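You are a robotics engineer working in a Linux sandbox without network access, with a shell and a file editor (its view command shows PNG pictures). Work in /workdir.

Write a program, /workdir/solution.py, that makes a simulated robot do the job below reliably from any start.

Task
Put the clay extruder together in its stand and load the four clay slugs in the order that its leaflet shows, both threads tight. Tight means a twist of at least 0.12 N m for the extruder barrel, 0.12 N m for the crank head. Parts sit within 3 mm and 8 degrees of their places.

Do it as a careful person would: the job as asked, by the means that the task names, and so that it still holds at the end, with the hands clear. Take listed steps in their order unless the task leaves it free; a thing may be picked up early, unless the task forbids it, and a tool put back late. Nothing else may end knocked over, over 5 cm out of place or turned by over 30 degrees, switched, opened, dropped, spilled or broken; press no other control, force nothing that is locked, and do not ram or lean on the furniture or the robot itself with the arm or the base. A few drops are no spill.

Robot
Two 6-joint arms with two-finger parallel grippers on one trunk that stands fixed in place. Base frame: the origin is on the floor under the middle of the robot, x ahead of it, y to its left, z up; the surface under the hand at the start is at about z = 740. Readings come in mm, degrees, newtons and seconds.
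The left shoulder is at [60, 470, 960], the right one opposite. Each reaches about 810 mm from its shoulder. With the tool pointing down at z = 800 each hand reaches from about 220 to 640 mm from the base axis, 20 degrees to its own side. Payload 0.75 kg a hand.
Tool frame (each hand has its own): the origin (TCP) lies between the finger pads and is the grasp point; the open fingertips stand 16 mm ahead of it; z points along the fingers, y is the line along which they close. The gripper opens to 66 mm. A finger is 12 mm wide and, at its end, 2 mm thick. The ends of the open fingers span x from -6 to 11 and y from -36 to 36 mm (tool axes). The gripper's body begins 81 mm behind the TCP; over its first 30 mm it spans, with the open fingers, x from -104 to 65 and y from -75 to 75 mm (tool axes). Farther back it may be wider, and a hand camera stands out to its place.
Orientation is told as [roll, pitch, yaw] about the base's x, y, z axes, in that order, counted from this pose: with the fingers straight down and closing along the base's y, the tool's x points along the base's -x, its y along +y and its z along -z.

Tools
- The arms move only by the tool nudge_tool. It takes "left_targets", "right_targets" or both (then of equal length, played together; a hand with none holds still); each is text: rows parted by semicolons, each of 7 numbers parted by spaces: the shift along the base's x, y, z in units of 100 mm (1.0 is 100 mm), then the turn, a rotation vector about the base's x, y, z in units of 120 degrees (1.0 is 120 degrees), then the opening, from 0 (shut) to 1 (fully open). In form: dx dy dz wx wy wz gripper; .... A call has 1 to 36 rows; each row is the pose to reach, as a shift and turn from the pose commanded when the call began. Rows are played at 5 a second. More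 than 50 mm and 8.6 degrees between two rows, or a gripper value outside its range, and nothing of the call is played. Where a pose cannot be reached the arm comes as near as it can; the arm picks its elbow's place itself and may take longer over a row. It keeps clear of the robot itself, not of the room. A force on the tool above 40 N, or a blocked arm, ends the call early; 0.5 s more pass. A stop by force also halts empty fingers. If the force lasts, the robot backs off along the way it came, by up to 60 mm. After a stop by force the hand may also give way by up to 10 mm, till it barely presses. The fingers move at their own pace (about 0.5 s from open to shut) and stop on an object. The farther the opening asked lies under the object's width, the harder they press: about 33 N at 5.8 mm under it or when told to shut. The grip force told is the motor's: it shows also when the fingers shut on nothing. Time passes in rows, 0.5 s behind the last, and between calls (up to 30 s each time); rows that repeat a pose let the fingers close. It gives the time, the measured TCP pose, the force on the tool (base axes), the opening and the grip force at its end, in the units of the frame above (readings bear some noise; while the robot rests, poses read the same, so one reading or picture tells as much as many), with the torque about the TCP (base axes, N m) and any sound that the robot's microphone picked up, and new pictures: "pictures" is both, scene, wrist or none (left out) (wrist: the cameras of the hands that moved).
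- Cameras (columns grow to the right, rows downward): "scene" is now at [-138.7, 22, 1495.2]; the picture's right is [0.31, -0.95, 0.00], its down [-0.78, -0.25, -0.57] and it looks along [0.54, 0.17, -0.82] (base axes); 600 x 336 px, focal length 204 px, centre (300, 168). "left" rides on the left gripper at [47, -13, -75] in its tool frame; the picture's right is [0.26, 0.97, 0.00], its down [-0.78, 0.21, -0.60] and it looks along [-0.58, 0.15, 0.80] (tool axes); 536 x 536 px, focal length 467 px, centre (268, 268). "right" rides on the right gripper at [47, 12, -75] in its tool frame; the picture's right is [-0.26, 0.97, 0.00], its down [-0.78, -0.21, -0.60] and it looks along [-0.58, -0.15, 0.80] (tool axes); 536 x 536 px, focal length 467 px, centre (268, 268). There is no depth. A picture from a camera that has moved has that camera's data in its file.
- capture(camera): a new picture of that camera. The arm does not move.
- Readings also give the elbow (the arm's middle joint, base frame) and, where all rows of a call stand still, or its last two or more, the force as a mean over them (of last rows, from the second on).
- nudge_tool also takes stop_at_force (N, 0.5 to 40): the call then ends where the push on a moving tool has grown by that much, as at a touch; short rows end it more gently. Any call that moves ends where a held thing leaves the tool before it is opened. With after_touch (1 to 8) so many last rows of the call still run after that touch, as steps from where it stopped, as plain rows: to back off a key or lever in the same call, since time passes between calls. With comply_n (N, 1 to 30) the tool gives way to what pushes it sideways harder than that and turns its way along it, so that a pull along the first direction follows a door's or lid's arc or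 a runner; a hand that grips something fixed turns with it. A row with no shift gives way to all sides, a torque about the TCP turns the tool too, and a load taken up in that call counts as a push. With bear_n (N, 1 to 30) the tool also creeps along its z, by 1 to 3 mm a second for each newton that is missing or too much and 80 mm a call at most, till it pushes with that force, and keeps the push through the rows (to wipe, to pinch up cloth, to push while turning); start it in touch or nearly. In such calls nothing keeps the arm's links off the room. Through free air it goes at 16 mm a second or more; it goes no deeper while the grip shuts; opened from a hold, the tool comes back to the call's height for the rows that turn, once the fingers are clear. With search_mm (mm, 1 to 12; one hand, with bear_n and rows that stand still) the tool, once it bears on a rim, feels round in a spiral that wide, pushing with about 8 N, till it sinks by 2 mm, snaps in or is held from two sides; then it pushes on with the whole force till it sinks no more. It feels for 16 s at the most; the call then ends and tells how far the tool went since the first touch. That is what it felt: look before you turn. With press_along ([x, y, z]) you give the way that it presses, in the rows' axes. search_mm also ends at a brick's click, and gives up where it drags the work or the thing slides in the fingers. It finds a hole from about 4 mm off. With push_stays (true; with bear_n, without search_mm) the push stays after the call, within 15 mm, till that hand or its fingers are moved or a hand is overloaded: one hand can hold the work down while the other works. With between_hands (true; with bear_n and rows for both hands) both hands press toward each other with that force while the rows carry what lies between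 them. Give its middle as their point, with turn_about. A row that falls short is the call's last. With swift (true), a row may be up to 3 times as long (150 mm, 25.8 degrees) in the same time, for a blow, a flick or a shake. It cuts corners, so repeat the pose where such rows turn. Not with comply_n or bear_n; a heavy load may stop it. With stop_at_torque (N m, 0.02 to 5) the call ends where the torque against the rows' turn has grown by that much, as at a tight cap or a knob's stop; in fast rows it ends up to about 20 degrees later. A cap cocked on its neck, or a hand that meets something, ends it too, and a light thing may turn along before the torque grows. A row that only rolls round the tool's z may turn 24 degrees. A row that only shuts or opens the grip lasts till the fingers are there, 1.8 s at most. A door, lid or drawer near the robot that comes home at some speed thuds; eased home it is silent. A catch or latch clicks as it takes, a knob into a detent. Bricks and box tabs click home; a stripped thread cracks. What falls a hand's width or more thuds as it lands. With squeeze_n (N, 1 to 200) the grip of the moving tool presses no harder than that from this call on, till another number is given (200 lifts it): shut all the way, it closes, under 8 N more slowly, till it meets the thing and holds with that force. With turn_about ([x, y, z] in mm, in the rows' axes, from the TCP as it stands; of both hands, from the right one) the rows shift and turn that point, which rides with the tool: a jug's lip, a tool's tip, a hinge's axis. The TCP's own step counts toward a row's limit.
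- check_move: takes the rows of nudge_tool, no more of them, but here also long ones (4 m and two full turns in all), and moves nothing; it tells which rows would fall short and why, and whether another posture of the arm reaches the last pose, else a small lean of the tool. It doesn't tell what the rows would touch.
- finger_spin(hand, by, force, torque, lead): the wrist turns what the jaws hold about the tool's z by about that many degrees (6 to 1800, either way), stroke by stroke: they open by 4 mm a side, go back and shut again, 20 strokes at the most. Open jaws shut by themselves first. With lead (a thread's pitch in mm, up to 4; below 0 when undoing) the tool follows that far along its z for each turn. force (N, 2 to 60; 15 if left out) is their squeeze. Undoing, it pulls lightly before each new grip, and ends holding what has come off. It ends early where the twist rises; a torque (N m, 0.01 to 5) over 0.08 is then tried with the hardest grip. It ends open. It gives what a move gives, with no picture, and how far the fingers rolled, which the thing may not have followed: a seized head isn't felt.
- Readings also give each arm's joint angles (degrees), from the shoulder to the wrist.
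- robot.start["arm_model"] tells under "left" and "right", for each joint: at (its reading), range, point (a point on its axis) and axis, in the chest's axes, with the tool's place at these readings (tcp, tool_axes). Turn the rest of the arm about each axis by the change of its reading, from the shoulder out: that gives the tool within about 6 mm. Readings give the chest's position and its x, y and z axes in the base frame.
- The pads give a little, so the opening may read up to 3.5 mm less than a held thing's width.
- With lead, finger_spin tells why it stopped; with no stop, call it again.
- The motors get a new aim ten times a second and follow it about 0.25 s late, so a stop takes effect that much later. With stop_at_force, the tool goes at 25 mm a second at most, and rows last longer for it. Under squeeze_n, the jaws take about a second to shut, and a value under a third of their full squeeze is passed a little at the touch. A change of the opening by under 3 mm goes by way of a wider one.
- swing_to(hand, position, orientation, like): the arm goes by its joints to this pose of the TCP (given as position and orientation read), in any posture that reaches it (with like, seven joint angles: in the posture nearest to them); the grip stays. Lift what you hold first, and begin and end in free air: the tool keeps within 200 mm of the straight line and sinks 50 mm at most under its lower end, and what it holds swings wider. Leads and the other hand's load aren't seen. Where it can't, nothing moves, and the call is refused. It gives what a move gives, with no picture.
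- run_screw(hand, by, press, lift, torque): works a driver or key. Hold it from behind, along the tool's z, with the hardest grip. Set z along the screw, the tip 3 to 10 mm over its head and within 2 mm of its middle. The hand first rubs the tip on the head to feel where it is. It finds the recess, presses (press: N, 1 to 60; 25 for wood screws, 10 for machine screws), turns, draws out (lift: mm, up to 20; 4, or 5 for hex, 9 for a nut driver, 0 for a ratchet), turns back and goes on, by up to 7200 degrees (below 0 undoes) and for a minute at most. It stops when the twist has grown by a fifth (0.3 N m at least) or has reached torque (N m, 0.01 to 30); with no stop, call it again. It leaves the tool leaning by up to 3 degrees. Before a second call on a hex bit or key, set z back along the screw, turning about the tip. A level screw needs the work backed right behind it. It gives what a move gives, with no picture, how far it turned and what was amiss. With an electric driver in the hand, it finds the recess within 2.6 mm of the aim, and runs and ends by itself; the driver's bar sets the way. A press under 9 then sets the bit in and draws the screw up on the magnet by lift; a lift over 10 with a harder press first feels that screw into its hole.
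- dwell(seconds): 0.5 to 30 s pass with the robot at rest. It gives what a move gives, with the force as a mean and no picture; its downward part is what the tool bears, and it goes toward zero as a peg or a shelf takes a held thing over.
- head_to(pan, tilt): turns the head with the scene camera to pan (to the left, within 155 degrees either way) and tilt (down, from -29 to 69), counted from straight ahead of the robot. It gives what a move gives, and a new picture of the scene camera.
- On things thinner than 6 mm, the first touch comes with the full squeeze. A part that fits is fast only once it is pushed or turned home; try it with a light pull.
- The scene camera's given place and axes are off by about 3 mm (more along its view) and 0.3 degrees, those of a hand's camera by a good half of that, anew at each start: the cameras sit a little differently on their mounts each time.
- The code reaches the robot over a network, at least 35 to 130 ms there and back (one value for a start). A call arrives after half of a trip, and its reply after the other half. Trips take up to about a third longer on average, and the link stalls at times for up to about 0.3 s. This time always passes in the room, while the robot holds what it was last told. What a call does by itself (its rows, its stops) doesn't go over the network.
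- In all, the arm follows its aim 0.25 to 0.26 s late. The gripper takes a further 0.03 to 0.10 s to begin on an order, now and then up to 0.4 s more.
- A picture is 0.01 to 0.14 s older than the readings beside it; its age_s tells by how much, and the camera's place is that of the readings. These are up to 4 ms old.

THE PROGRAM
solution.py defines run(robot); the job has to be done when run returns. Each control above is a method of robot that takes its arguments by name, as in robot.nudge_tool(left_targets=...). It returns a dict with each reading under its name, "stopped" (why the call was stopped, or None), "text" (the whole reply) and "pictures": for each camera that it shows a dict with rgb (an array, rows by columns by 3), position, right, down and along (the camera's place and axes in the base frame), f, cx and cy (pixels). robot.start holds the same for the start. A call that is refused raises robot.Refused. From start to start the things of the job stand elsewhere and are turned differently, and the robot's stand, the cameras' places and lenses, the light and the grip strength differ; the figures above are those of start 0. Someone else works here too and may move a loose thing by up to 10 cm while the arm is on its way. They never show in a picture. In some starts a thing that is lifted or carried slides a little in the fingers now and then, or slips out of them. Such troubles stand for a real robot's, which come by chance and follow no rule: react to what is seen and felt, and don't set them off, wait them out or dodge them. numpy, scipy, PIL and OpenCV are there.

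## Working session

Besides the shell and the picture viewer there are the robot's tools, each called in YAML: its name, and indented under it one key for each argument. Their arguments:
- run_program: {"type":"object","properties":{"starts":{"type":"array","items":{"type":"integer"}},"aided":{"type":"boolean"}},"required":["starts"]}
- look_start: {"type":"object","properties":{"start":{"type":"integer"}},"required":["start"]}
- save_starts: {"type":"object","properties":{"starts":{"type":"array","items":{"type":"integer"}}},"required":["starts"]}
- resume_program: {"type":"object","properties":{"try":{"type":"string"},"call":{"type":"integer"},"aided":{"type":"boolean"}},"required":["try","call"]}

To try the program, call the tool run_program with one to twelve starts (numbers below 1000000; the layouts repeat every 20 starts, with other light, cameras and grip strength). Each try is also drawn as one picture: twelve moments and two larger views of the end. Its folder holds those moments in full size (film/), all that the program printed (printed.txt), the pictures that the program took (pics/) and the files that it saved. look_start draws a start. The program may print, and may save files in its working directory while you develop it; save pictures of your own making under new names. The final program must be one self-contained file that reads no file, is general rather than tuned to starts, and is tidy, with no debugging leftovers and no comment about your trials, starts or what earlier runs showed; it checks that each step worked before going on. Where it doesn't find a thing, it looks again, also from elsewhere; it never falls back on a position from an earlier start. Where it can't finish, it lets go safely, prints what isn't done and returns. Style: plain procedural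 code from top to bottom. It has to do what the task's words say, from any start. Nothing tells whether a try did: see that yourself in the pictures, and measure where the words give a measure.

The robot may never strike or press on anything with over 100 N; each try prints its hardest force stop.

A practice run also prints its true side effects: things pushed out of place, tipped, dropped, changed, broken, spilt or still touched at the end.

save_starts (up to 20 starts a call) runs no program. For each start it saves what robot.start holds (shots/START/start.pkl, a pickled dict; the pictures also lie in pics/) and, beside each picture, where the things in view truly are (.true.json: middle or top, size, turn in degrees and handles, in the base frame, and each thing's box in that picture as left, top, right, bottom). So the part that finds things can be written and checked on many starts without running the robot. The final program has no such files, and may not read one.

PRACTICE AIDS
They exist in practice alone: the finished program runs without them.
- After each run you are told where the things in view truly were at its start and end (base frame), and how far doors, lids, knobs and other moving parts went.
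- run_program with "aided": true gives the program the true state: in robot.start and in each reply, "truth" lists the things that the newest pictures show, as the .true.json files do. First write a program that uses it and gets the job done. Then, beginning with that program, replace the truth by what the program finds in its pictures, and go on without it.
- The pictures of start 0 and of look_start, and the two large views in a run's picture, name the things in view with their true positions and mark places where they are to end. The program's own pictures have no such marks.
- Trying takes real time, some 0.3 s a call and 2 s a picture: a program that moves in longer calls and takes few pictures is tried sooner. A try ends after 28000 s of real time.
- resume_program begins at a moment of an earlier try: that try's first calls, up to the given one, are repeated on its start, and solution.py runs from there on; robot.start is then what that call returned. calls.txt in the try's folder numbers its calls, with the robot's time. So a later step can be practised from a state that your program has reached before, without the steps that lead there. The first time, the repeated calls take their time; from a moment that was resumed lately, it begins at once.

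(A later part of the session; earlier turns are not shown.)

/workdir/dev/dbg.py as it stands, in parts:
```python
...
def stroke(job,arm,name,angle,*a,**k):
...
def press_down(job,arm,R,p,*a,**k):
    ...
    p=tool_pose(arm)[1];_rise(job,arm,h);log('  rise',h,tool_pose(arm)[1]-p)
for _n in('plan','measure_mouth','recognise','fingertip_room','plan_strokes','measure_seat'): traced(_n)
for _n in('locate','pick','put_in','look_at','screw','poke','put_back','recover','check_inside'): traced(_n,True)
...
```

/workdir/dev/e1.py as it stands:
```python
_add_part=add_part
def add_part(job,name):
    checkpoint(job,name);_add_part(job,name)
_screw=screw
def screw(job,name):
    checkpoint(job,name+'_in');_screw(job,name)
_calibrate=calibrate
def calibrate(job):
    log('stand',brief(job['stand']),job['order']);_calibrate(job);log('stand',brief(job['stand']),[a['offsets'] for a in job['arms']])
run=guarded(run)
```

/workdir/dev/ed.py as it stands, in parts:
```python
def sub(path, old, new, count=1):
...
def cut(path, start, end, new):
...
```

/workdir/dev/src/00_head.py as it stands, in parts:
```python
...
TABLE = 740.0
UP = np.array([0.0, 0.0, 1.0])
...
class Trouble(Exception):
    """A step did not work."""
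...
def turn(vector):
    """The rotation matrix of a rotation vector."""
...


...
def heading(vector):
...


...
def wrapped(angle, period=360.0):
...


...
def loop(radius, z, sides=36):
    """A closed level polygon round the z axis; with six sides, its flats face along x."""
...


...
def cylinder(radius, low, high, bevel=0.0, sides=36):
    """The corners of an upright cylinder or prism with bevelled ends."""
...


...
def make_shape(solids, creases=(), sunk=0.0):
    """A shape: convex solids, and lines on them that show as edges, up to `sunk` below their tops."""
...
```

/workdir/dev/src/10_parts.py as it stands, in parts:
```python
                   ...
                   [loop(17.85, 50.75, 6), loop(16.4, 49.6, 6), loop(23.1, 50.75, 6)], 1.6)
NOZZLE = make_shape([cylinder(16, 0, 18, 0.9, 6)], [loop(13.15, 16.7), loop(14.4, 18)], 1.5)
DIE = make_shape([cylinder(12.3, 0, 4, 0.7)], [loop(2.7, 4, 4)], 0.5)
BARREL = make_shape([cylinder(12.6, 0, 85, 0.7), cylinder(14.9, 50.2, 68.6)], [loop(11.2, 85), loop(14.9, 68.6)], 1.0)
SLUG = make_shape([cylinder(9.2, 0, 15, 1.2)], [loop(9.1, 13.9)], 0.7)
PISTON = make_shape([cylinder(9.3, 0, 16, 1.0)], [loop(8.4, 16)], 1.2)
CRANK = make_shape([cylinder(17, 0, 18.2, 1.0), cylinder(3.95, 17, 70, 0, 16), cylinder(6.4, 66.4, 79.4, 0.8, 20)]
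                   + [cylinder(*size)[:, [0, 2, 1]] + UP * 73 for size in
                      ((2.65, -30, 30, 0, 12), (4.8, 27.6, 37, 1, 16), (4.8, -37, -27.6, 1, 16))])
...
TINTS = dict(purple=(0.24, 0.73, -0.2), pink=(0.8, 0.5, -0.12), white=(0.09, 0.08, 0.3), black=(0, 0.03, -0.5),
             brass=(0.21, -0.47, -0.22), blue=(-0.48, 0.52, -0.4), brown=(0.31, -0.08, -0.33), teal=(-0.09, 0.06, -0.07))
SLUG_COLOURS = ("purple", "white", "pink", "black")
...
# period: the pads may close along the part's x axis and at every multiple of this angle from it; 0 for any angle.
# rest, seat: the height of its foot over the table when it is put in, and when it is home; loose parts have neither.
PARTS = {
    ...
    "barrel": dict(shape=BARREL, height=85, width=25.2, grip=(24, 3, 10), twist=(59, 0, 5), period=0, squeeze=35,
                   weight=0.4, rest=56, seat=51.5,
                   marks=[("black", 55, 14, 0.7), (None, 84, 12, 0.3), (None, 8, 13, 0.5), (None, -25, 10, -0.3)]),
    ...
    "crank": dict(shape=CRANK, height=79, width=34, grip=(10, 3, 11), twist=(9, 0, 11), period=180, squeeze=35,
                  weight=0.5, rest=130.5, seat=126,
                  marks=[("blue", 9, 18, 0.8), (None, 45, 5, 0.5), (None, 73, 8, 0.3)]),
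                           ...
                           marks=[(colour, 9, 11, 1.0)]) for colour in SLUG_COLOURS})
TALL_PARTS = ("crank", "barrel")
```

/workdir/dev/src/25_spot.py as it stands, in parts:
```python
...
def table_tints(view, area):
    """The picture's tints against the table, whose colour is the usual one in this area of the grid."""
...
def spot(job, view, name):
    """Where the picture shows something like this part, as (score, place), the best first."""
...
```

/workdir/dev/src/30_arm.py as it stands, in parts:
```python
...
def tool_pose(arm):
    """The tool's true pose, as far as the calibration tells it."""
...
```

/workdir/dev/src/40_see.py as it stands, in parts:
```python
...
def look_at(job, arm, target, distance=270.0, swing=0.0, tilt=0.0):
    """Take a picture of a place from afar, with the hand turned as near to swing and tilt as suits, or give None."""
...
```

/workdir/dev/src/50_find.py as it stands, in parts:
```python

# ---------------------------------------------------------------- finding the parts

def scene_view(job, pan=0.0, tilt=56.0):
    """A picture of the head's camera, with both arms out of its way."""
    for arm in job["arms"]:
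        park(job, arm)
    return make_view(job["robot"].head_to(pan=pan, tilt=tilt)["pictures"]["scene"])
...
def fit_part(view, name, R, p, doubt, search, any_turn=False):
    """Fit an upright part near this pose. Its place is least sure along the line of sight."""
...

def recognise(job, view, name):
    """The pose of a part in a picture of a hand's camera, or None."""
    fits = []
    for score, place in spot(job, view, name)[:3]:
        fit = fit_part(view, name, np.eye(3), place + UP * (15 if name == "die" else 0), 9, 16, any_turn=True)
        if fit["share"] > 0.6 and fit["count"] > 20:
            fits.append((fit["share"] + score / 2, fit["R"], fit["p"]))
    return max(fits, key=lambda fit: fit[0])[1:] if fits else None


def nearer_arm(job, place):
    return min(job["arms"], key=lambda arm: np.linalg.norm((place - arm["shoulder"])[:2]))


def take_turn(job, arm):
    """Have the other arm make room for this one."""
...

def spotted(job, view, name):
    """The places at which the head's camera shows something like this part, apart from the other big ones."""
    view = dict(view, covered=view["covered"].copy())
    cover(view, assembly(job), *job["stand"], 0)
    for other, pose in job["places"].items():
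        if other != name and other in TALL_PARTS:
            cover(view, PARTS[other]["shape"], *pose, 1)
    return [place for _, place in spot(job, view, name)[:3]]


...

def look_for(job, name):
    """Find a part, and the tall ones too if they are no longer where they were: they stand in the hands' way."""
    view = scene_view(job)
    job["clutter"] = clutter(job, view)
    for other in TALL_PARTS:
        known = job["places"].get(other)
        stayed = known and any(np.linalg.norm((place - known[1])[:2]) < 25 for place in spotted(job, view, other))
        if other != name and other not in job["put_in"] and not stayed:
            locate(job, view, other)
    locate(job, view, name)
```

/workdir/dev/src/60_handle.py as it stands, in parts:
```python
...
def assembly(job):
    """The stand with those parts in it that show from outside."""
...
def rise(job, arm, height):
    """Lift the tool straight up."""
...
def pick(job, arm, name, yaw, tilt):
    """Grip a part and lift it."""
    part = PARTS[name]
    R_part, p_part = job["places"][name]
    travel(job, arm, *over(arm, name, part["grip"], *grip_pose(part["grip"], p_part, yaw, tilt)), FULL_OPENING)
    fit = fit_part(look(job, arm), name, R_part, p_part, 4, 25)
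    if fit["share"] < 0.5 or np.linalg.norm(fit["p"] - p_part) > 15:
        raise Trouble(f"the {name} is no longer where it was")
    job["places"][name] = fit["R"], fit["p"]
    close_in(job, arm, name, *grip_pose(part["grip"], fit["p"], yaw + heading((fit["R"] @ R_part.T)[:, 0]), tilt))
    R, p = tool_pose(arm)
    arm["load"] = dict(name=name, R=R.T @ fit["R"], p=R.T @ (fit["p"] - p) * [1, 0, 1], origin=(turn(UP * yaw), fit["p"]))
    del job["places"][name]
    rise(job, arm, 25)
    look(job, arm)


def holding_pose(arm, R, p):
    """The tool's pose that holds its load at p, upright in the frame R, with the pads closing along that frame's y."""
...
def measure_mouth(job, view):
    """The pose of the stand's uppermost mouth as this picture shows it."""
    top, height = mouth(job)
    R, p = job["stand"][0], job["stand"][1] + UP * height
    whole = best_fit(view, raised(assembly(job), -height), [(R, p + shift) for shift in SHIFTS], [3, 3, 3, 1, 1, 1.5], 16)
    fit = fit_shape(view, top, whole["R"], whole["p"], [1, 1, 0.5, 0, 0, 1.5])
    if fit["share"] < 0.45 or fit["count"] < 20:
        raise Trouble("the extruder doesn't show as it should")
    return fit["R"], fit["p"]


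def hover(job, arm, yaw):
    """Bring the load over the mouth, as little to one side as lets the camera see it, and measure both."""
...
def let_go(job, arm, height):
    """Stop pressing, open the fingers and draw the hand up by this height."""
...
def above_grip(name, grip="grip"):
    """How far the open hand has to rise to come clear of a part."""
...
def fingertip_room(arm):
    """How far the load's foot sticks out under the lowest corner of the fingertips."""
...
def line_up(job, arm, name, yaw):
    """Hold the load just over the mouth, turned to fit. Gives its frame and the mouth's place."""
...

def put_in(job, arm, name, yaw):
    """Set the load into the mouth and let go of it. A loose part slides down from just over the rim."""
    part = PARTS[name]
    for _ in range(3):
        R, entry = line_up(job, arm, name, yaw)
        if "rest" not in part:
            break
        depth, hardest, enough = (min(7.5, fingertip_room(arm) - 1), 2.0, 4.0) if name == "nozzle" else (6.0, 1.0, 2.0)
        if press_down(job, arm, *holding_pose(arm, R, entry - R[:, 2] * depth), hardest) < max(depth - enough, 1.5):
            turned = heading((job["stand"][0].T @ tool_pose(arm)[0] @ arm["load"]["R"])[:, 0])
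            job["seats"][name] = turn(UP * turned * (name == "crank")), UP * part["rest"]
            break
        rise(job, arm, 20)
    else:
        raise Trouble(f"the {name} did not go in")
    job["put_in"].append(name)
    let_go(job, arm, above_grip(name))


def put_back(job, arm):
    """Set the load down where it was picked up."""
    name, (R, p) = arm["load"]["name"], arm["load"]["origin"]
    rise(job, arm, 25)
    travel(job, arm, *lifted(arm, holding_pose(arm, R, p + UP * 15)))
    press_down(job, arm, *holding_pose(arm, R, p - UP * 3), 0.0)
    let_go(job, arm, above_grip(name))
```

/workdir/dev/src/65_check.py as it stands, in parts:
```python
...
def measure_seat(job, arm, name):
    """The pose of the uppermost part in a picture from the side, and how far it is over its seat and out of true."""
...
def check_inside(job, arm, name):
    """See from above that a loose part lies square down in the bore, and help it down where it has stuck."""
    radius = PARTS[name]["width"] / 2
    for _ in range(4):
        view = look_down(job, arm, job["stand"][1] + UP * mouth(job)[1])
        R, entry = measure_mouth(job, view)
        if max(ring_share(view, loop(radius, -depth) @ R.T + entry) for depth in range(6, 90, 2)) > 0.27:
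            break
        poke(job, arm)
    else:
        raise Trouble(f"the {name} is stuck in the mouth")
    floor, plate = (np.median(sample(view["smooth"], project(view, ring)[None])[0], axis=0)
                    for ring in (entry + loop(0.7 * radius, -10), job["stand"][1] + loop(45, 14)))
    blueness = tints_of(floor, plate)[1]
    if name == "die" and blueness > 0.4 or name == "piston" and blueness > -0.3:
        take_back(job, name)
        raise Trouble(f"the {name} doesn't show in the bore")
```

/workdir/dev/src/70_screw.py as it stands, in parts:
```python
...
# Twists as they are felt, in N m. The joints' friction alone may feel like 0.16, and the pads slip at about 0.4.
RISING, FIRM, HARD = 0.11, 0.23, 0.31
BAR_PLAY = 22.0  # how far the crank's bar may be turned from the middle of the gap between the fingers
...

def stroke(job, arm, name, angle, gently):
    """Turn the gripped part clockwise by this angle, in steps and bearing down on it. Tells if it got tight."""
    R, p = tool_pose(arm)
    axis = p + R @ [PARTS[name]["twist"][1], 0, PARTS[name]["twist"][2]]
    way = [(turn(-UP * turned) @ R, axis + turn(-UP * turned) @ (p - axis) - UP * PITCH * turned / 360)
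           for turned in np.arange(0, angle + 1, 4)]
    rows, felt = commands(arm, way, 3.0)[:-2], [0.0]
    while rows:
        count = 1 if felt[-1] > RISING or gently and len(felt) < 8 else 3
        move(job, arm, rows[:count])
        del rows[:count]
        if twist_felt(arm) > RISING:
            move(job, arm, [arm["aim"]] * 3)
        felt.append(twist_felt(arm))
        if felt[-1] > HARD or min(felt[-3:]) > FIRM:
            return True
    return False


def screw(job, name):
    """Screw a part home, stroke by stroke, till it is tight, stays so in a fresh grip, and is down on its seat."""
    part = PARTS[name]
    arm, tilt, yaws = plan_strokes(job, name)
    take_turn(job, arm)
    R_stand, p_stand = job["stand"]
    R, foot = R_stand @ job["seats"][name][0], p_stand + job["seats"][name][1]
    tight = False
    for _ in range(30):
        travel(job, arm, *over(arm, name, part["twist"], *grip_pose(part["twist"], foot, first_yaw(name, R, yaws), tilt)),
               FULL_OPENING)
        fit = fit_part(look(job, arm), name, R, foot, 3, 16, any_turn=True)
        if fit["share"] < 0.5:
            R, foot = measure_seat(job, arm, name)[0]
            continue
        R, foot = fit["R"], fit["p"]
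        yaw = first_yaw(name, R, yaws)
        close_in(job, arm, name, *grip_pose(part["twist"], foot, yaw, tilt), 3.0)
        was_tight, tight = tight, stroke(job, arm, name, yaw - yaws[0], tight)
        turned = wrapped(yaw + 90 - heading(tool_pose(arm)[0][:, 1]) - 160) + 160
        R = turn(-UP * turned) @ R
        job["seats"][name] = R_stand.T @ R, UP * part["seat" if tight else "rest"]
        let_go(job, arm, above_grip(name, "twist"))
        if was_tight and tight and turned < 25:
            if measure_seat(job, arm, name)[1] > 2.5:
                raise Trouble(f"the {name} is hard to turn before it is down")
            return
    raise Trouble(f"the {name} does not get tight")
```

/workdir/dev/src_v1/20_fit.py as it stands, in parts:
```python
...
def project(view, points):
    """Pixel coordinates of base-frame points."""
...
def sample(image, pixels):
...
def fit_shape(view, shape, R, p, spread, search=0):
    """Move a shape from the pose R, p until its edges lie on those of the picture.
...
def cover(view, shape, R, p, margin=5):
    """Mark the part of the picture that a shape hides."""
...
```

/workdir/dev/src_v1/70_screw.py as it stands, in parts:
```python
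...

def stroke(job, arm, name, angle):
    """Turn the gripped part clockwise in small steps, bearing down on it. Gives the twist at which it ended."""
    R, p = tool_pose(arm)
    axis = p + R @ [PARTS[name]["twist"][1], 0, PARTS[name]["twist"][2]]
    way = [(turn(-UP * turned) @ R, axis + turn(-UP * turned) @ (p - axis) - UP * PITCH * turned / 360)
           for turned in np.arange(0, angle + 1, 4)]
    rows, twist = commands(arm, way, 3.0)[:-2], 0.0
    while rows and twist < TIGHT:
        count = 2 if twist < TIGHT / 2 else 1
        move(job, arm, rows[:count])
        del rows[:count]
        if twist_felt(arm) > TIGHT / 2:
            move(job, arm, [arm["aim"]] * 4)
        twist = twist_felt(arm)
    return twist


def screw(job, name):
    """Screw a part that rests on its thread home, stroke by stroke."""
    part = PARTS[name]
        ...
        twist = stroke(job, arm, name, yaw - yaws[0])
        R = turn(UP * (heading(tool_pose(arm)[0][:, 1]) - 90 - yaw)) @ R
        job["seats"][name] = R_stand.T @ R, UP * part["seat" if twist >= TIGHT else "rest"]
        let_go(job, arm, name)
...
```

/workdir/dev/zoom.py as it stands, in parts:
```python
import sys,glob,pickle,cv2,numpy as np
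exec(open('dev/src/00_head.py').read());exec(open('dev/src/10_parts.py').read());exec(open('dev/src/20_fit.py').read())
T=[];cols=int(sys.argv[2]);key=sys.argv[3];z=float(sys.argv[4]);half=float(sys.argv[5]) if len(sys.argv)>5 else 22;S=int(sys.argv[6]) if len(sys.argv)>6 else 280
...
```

View /workdir/view/tmp.png

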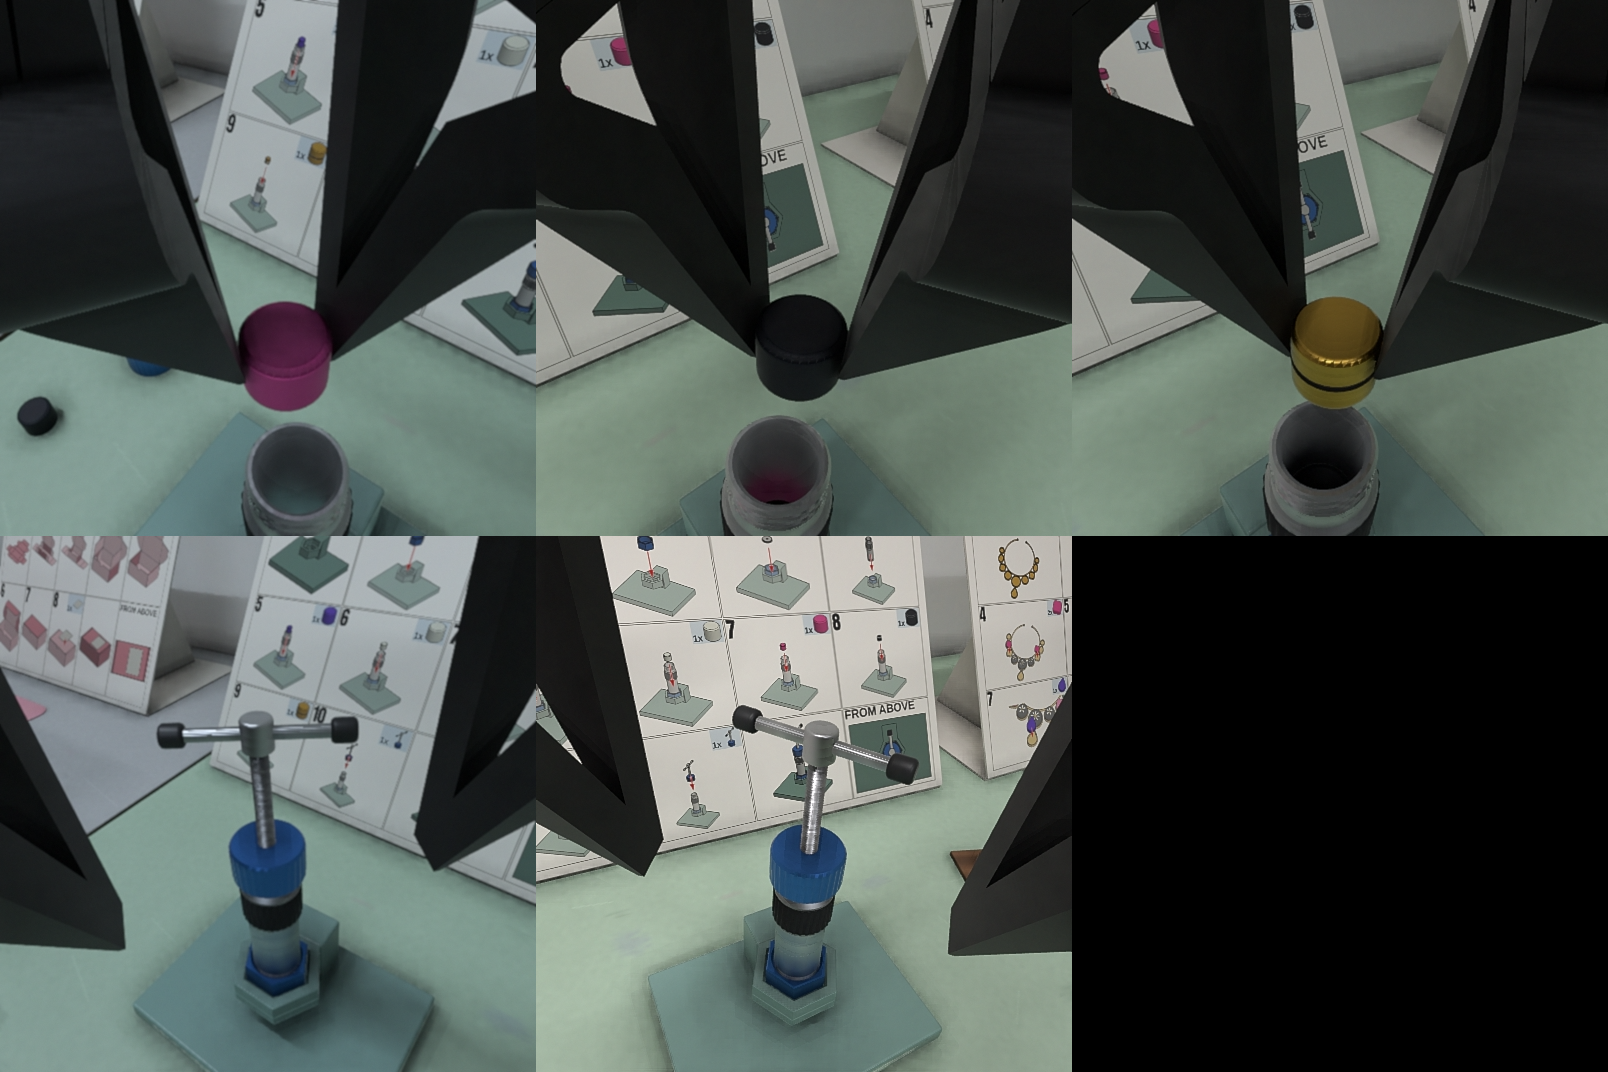

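```bash
cd /workdir && cat > dev/p30.py <<'EOF'
from ed import *
sub('10_parts.py','NOZZLE = make_shape([cylinder(16, 0, 18, 0.9, 6)], [loop(13.15, 16.7), loop(14.4, 18)], 1.5)','NOZZLE = make_shape([cylinder(15.87, 0, 18, 0.9, 6)], [loop(13.05, 16.7), loop(14.3, 18)], 1.5)')
sub('10_parts.py','cylinder(17, 0, 18.2, 1.0)','cylinder(16.87, 0, 18.2, 1.0)')
sub('10_parts.py','rest=56, seat=51.5','rest=55.5, seat=50.7')
sub('10_parts.py','rest=130.5, seat=126','rest=130, seat=125.5')

# screwing
sub('70_screw.py','RISING, FIRM, HARD = 0.11, 0.23, 0.31','RISING, FIRM, HARD = 0.11, 0.22, 0.33')
sub('70_screw.py','def stroke(job, arm, name, angle, gently):','def stroke(job, arm, name, angle):')
sub('70_screw.py','count = 1 if felt[-1] > RISING or gently and len(felt) < 8 else 3','count = 1 if felt[-1] > RISING else 3')
sub('70_screw.py','min(felt[-3:]) > FIRM','min(felt[-5:]) > FIRM')
sub('70_screw.py','till it is tight, stays so in a fresh grip, and is down on its seat.','till it is tight and down on its seat.')
sub('70_screw.py','    tight = False\n    for _ in range(30):','    for _ in range(16):')
sub('70_screw.py','was_tight, tight = tight, stroke(job, arm, name, yaw - yaws[0], tight)','tight = stroke(job, arm, name, yaw - yaws[0])')
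sub('70_screw.py','''        turned = wrapped(yaw + 90 - heading(tool_pose(arm)[0][:, 1]) - 160) + 160
        R = turn(-UP * turned) @ R
''','''        R = turn(UP * (heading(tool_pose(arm)[0][:, 1]) - 90 - yaw)) @ R
''')
sub('70_screw.py','''        if was_tight and tight and turned < 25:
            if measure_seat(job, arm, name)[1] > 2.5:''','''        if tight:
            if measure_seat(job, arm, name)[1] > 2.2:''')

# putting in
sub('60_handle.py','''    fit = fit_shape(view, top, whole["R"], whole["p"], [1, 1, 0.5, 0, 0, 1.5])''','''    fit = fit_shape(view, top, whole["R"], whole["p"], [1.5, 1.5, 0.7, 1, 1, 1.5])''')
sub('60_handle.py','''    return fit["R"], fit["p"]


def hover''','''    return whole["R"], fit["p"]


def hover''')
cut('60_handle.py','def put_in(','def put_back(','''def lower(job, arm, name, R, entry):
    """Lower the load into the mouth, as far as the fingertips allow. Tells if it went in."""
    wanted, enough, hardest = PARTS[name]["entering"]
    depth = min(wanted, fingertip_room(arm) - 1)
    return depth < 2 or press_down(job, arm, *holding_pose(arm, R, entry - R[:, 2] * depth), hardest) < max(depth - enough, 1.5)


def put_in(job, arm, name, yaw):
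    """Set the load into the mouth and let go of it. A loose part slides down the rest of the way."""
    for _ in range(3):
        if lower(job, arm, name, *line_up(job, arm, name, yaw)):
            break
        rise(job, arm, 20)
    else:
        raise Trouble(f"the {name} did not go in")
    if "rest" in PARTS[name]:
        turned = heading((job["stand"][0].T @ tool_pose(arm)[0] @ arm["load"]["R"])[:, 0])
        job["seats"][name] = turn(UP * turned * (name == "crank")), UP * PARTS[name]["rest"]
    job["put_in"].append(name)
    let_go(job, arm, above_grip(name))


''')
cut('10_parts.py','# rest, seat: the height','TALL_PARTS','''# entering: how deep it is lowered into the mouth, the least depth that shows it went in, and how hard it is pressed.
# rest, seat: the height of its foot over the table when it is put in, and when it is home; loose parts have neither.
PARTS = {
    "nozzle": dict(shape=NOZZLE, height=18, width=32, grip=(10, 3, 16), period=60, squeeze=30, weight=0.2,
                   entering=(7.5, 4, 2), rest=42, seat=42, marks=[("blue", 11, 18, 1.0)]),
    "die": dict(shape=DIE, height=4, width=24.6, grip=(-0.3, 3, 16), period=0, squeeze=15, weight=0.1,
                entering=(0, 0, 0), marks=[("brown", 3, 26, 1.6)]),
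    "barrel": dict(shape=BARREL, height=85, width=25.2, grip=(24, 3, 10), twist=(59, 0, 5), period=0, squeeze=35,
                   weight=0.4, entering=(6, 2, 1), rest=55.5, seat=50.7,
                   marks=[("black", 55, 14, 0.7), (None, 84, 12, 0.3), (None, 8, 13, 0.5), (None, -25, 10, -0.3)]),
    "piston": dict(shape=PISTON, height=16, width=18.6, grip=(8.5, 3, 16), period=0, squeeze=20, weight=0.3,
                   entering=(5.5, 2.5, 1), marks=[("brass", 9, 11, 1.0)]),
    "crank": dict(shape=CRANK, height=79, width=34, grip=(10, 3, 11), twist=(9, 0, 11), period=180, squeeze=35,
                  weight=0.5, entering=(6, 2, 1), rest=130, seat=125.5,
                  marks=[("blue", 9, 18, 0.8), (None, 45, 5, 0.5), (None, 73, 8, 0.3)]),
}
PARTS.update({colour: dict(shape=SLUG, height=15, width=18.4, grip=(8, 3, 16), period=0, squeeze=12, weight=0.1,
                           entering=(5.5, 2.5, 1), marks=[(colour, 9, 11, 1.0)]) for colour in SLUG_COLOURS})
''')
sub('60_handle.py','if fit["share"] < 0.5 or np.linalg.norm(fit["p"] - p_part) > 15:','if fit["share"] < 0.55 or np.linalg.norm(fit["p"] - p_part) > 15:')

# ring test
sub('65_check.py','''    for _ in range(4):
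        view = look_down''','''    for clear in (0.42, 0.35, 0.27, 0.27):
        view = look_down''')
sub('65_check.py','range(6, 90, 2)) > 0.27:','range(6, 90, 2)) > clear:')

# finding
cut('50_find.py','def recognise(','def nearer_arm(','''def without_others(job, view, name):
    """The view with the extruder and the tall parts other than this one marked as covered."""
    view = dict(view, covered=view["covered"].copy())
    cover(view, assembly(job), *job["stand"], 0)
    for other, pose in job["places"].items():
        if other != name and other in TALL_PARTS:
            cover(view, PARTS[other]["shape"], *pose, 1)
    return view


def spotted(job, view, name):
    """The places at which a picture shows something like this part."""
    return [place for _, place in spot(job, without_others(job, view, name), name)[:3]]


def slug_colour(job, view, p):
    """The colour of the small round thing that stands at p."""
    inside = p + np.vstack([loop(4, z, 12) for z in (4, 8, 12)])
    tint = np.median(sample(table_tints(view, job["area"] == 1), project(view, inside)[None])[0], axis=0)
    return min(SLUG_COLOURS + ("brass",), key=lambda colour: np.linalg.norm(tint - TINTS[colour]))


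def recognise(job, view, name):
    """The best fit of a part to a picture of a hand's camera, or None."""
    fits = [fit_part(without_others(job, view, name), name, np.eye(3), place + UP * 15 * (name == "die"), 9, 16, any_turn=True)
            for place in spotted(job, view, name)]
    fits = [fit for fit in fits if fit["share"] > 0.6 and fit["count"] > 20
            and (name not in SLUG_COLOURS or slug_colour(job, view, fit["p"]) == name)]
    return max(fits, key=lambda fit: fit["share"] * min(fit["count"], 45), default=None)


''')
cut('50_find.py','def spotted(job, view, name):\n    """The places at which the head','def look_for(','''def sight(job, name, place):
    """Look for a part round a place with the nearer hand's camera. Gives its fit from a well centred picture, or None."""
    for _ in range(2):
        arm = take_turn(job, nearer_arm(job, place))
        view = look_at(job, arm, place + UP * PARTS[name]["height"] / 2)
        fit = view and recognise(job, view, name)
        if not fit or np.linalg.norm(fit["p"] - place) < 45:
            return fit
        place = fit["p"] * [1, 1, 0] + UP * TABLE
    return None


def locate(job, view, name):
    """Find a part: where the head spots it, where it was last seen, then all over the table, till there is no doubt."""
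    likely = spotted(job, view, name)
    last_seen = [job["places"].pop(name)[1]] if name in job["places"] else []
    everywhere = [job["stand"][1] + [x, y, 0] for y in (0, 150, -150, 300, -300) for x in (110, -20, -150)]
    fits = []
    for place in likely[:1] + last_seen + likely[1:] + everywhere:
        fits += filter(None, [sight(job, name, place)])
        if fits and fits[-1]["share"] > SURE:
            break
    if not fits:
        raise Trouble(f"the {name} was not found")
    best = max(fits, key=lambda fit: fit["share"])
    job["places"][name] = best["R"], best["p"]


''')
sub('50_find.py','''finding the parts

''','''finding the parts

SURE = 0.78  # the share of a part's edges from which on it is not mistaken for another thing


''')
EOF
cd dev && python3 p30.py && cd .. && sed -i "s/for _n in('plan','measure_mouth','recognise',/for _n in('plan','measure_mouth','lower','slug_colour',/" dev/dbg.py && python3 dev/build.py dev/dbg.py dev/e1.py && cat dev/src/50_find.py | sed -n 25,130p
```

```text
1553 lines
            return
    raise Trouble("the stand and its leaflet were not made out")


def fit_part(view, name, R, p, doubt, search, any_turn=False):
    """Fit an upright part near this pose. Its place is least sure along the line of sight."""
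    part = PARTS[name]
    turns = range(0, part["period"], 15) if any_turn and part["period"] else [0]
    away = turn(UP * heading(p - view["p"]))[:, 0]
    shifts = (0, -1, 1, -2, 2) if len(turns) == 1 else (0, -1, 1)
    starts = [(turn(UP * angle) @ R, p + shift * doubt * away) for angle in turns for shift in shifts]
    return best_fit(view, part["shape"], starts, [doubt, doubt, 2.5, 0.5, 0.5, 8 if part["period"] else 0], search)


def without_others(job, view, name):
    """The view with the extruder and the tall parts other than this one marked as covered."""
    view = dict(view, covered=view["covered"].copy())
    cover(view, assembly(job), *job["stand"], 0)
    for other, pose in job["places"].items():
        if other != name and other in TALL_PARTS:
            cover(view, PARTS[other]["shape"], *pose, 1)
    return view


def spotted(job, view, name):
    """The places at which a picture shows something like this part."""
    return [place for _, place in spot(job, without_others(job, view, name), name)[:3]]


def slug_colour(job, view, p):
    """The colour of the small round thing that stands at p."""
    inside = p + np.vstack([loop(4, z, 12) for z in (4, 8, 12)])
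    tint = np.median(sample(table_tints(view, job["area"] == 1), project(view, inside)[None])[0], axis=0)
    return min(SLUG_COLOURS + ("brass",), key=lambda colour: np.linalg.norm(tint - TINTS[colour]))


def recognise(job, view, name):
    """The best fit of a part to a picture of a hand's camera, or None."""
    fits = [fit_part(without_others(job, view, name), name, np.eye(3), place + UP * 15 * (name == "die"), 9, 16, any_turn=True)
            for place in spotted(job, view, name)]
    fits = [fit for fit in fits if fit["share"] > 0.6 and fit["count"] > 20
            and (name not in SLUG_COLOURS or slug_colour(job, view, fit["p"]) == name)]
    return max(fits, key=lambda fit: fit["share"] * min(fit["count"], 45), default=None)


def nearer_arm(job, place):
    return min(job["arms"], key=lambda arm: np.linalg.norm((place - arm["shoulder"])[:2]))


def take_turn(job, arm):
    """Have the other arm make room for this one."""
    park(job, job["arms"][arm is job["arms"][0]])
    job["working"] = arm
    return arm


def sight(job, name, place):
    """Look for a part round a place with the nearer hand's camera. Gives its fit from a well centred picture, or None."""
    for _ in range(2):
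        arm = take_turn(job, nearer_arm(job, place))
        view = look_at(job, arm, place + UP * PARTS[name]["height"] / 2)
        fit = view and recognise(job, view, name)
        if not fit or np.linalg.norm(fit["p"] - place) < 45:
            return fit
        place = fit["p"] * [1, 1, 0] + UP * TABLE
    return None


def locate(job, view, name):
    """Find a part: where the head spots it, where it was last seen, then all over the table, till there is no doubt."""
    likely = spotted(job, view, name)
    last_seen = [job["places"].pop(name)[1]] if name in job["places"] else []
    everywhere = [job["stand"][1] + [x, y, 0] for y in (0, 150, -150, 300, -300) for x in (110, -20, -150)]
    fits = []
    for place in likely[:1] + last_seen + likely[1:] + everywhere:
        fits += filter(None, [sight(job, name, place)])
        if fits and fits[-1]["share"] > SURE:
            break
    if not fits:
        raise Trouble(f"the {name} was not found")
    best = max(fits, key=lambda fit: fit["share"])
    job["places"][name] = best["R"], best["p"]


def look_for(job, name):
    """Find a part, and the tall ones too if they are no longer where they were: they stand in the hands' way."""
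    view = scene_view(job)
    job["clutter"] = clutter(job, view)
    for other in TALL_PARTS:
        known = job["places"].get(other)
        stayed = known and any(np.linalg.norm((place - known[1])[:2]) < 25 for place in spotted(job, view, other))
        if other != name and other not in job["put_in"] and not stayed:
            locate(job, view, other)
    locate(job, view, name)
```

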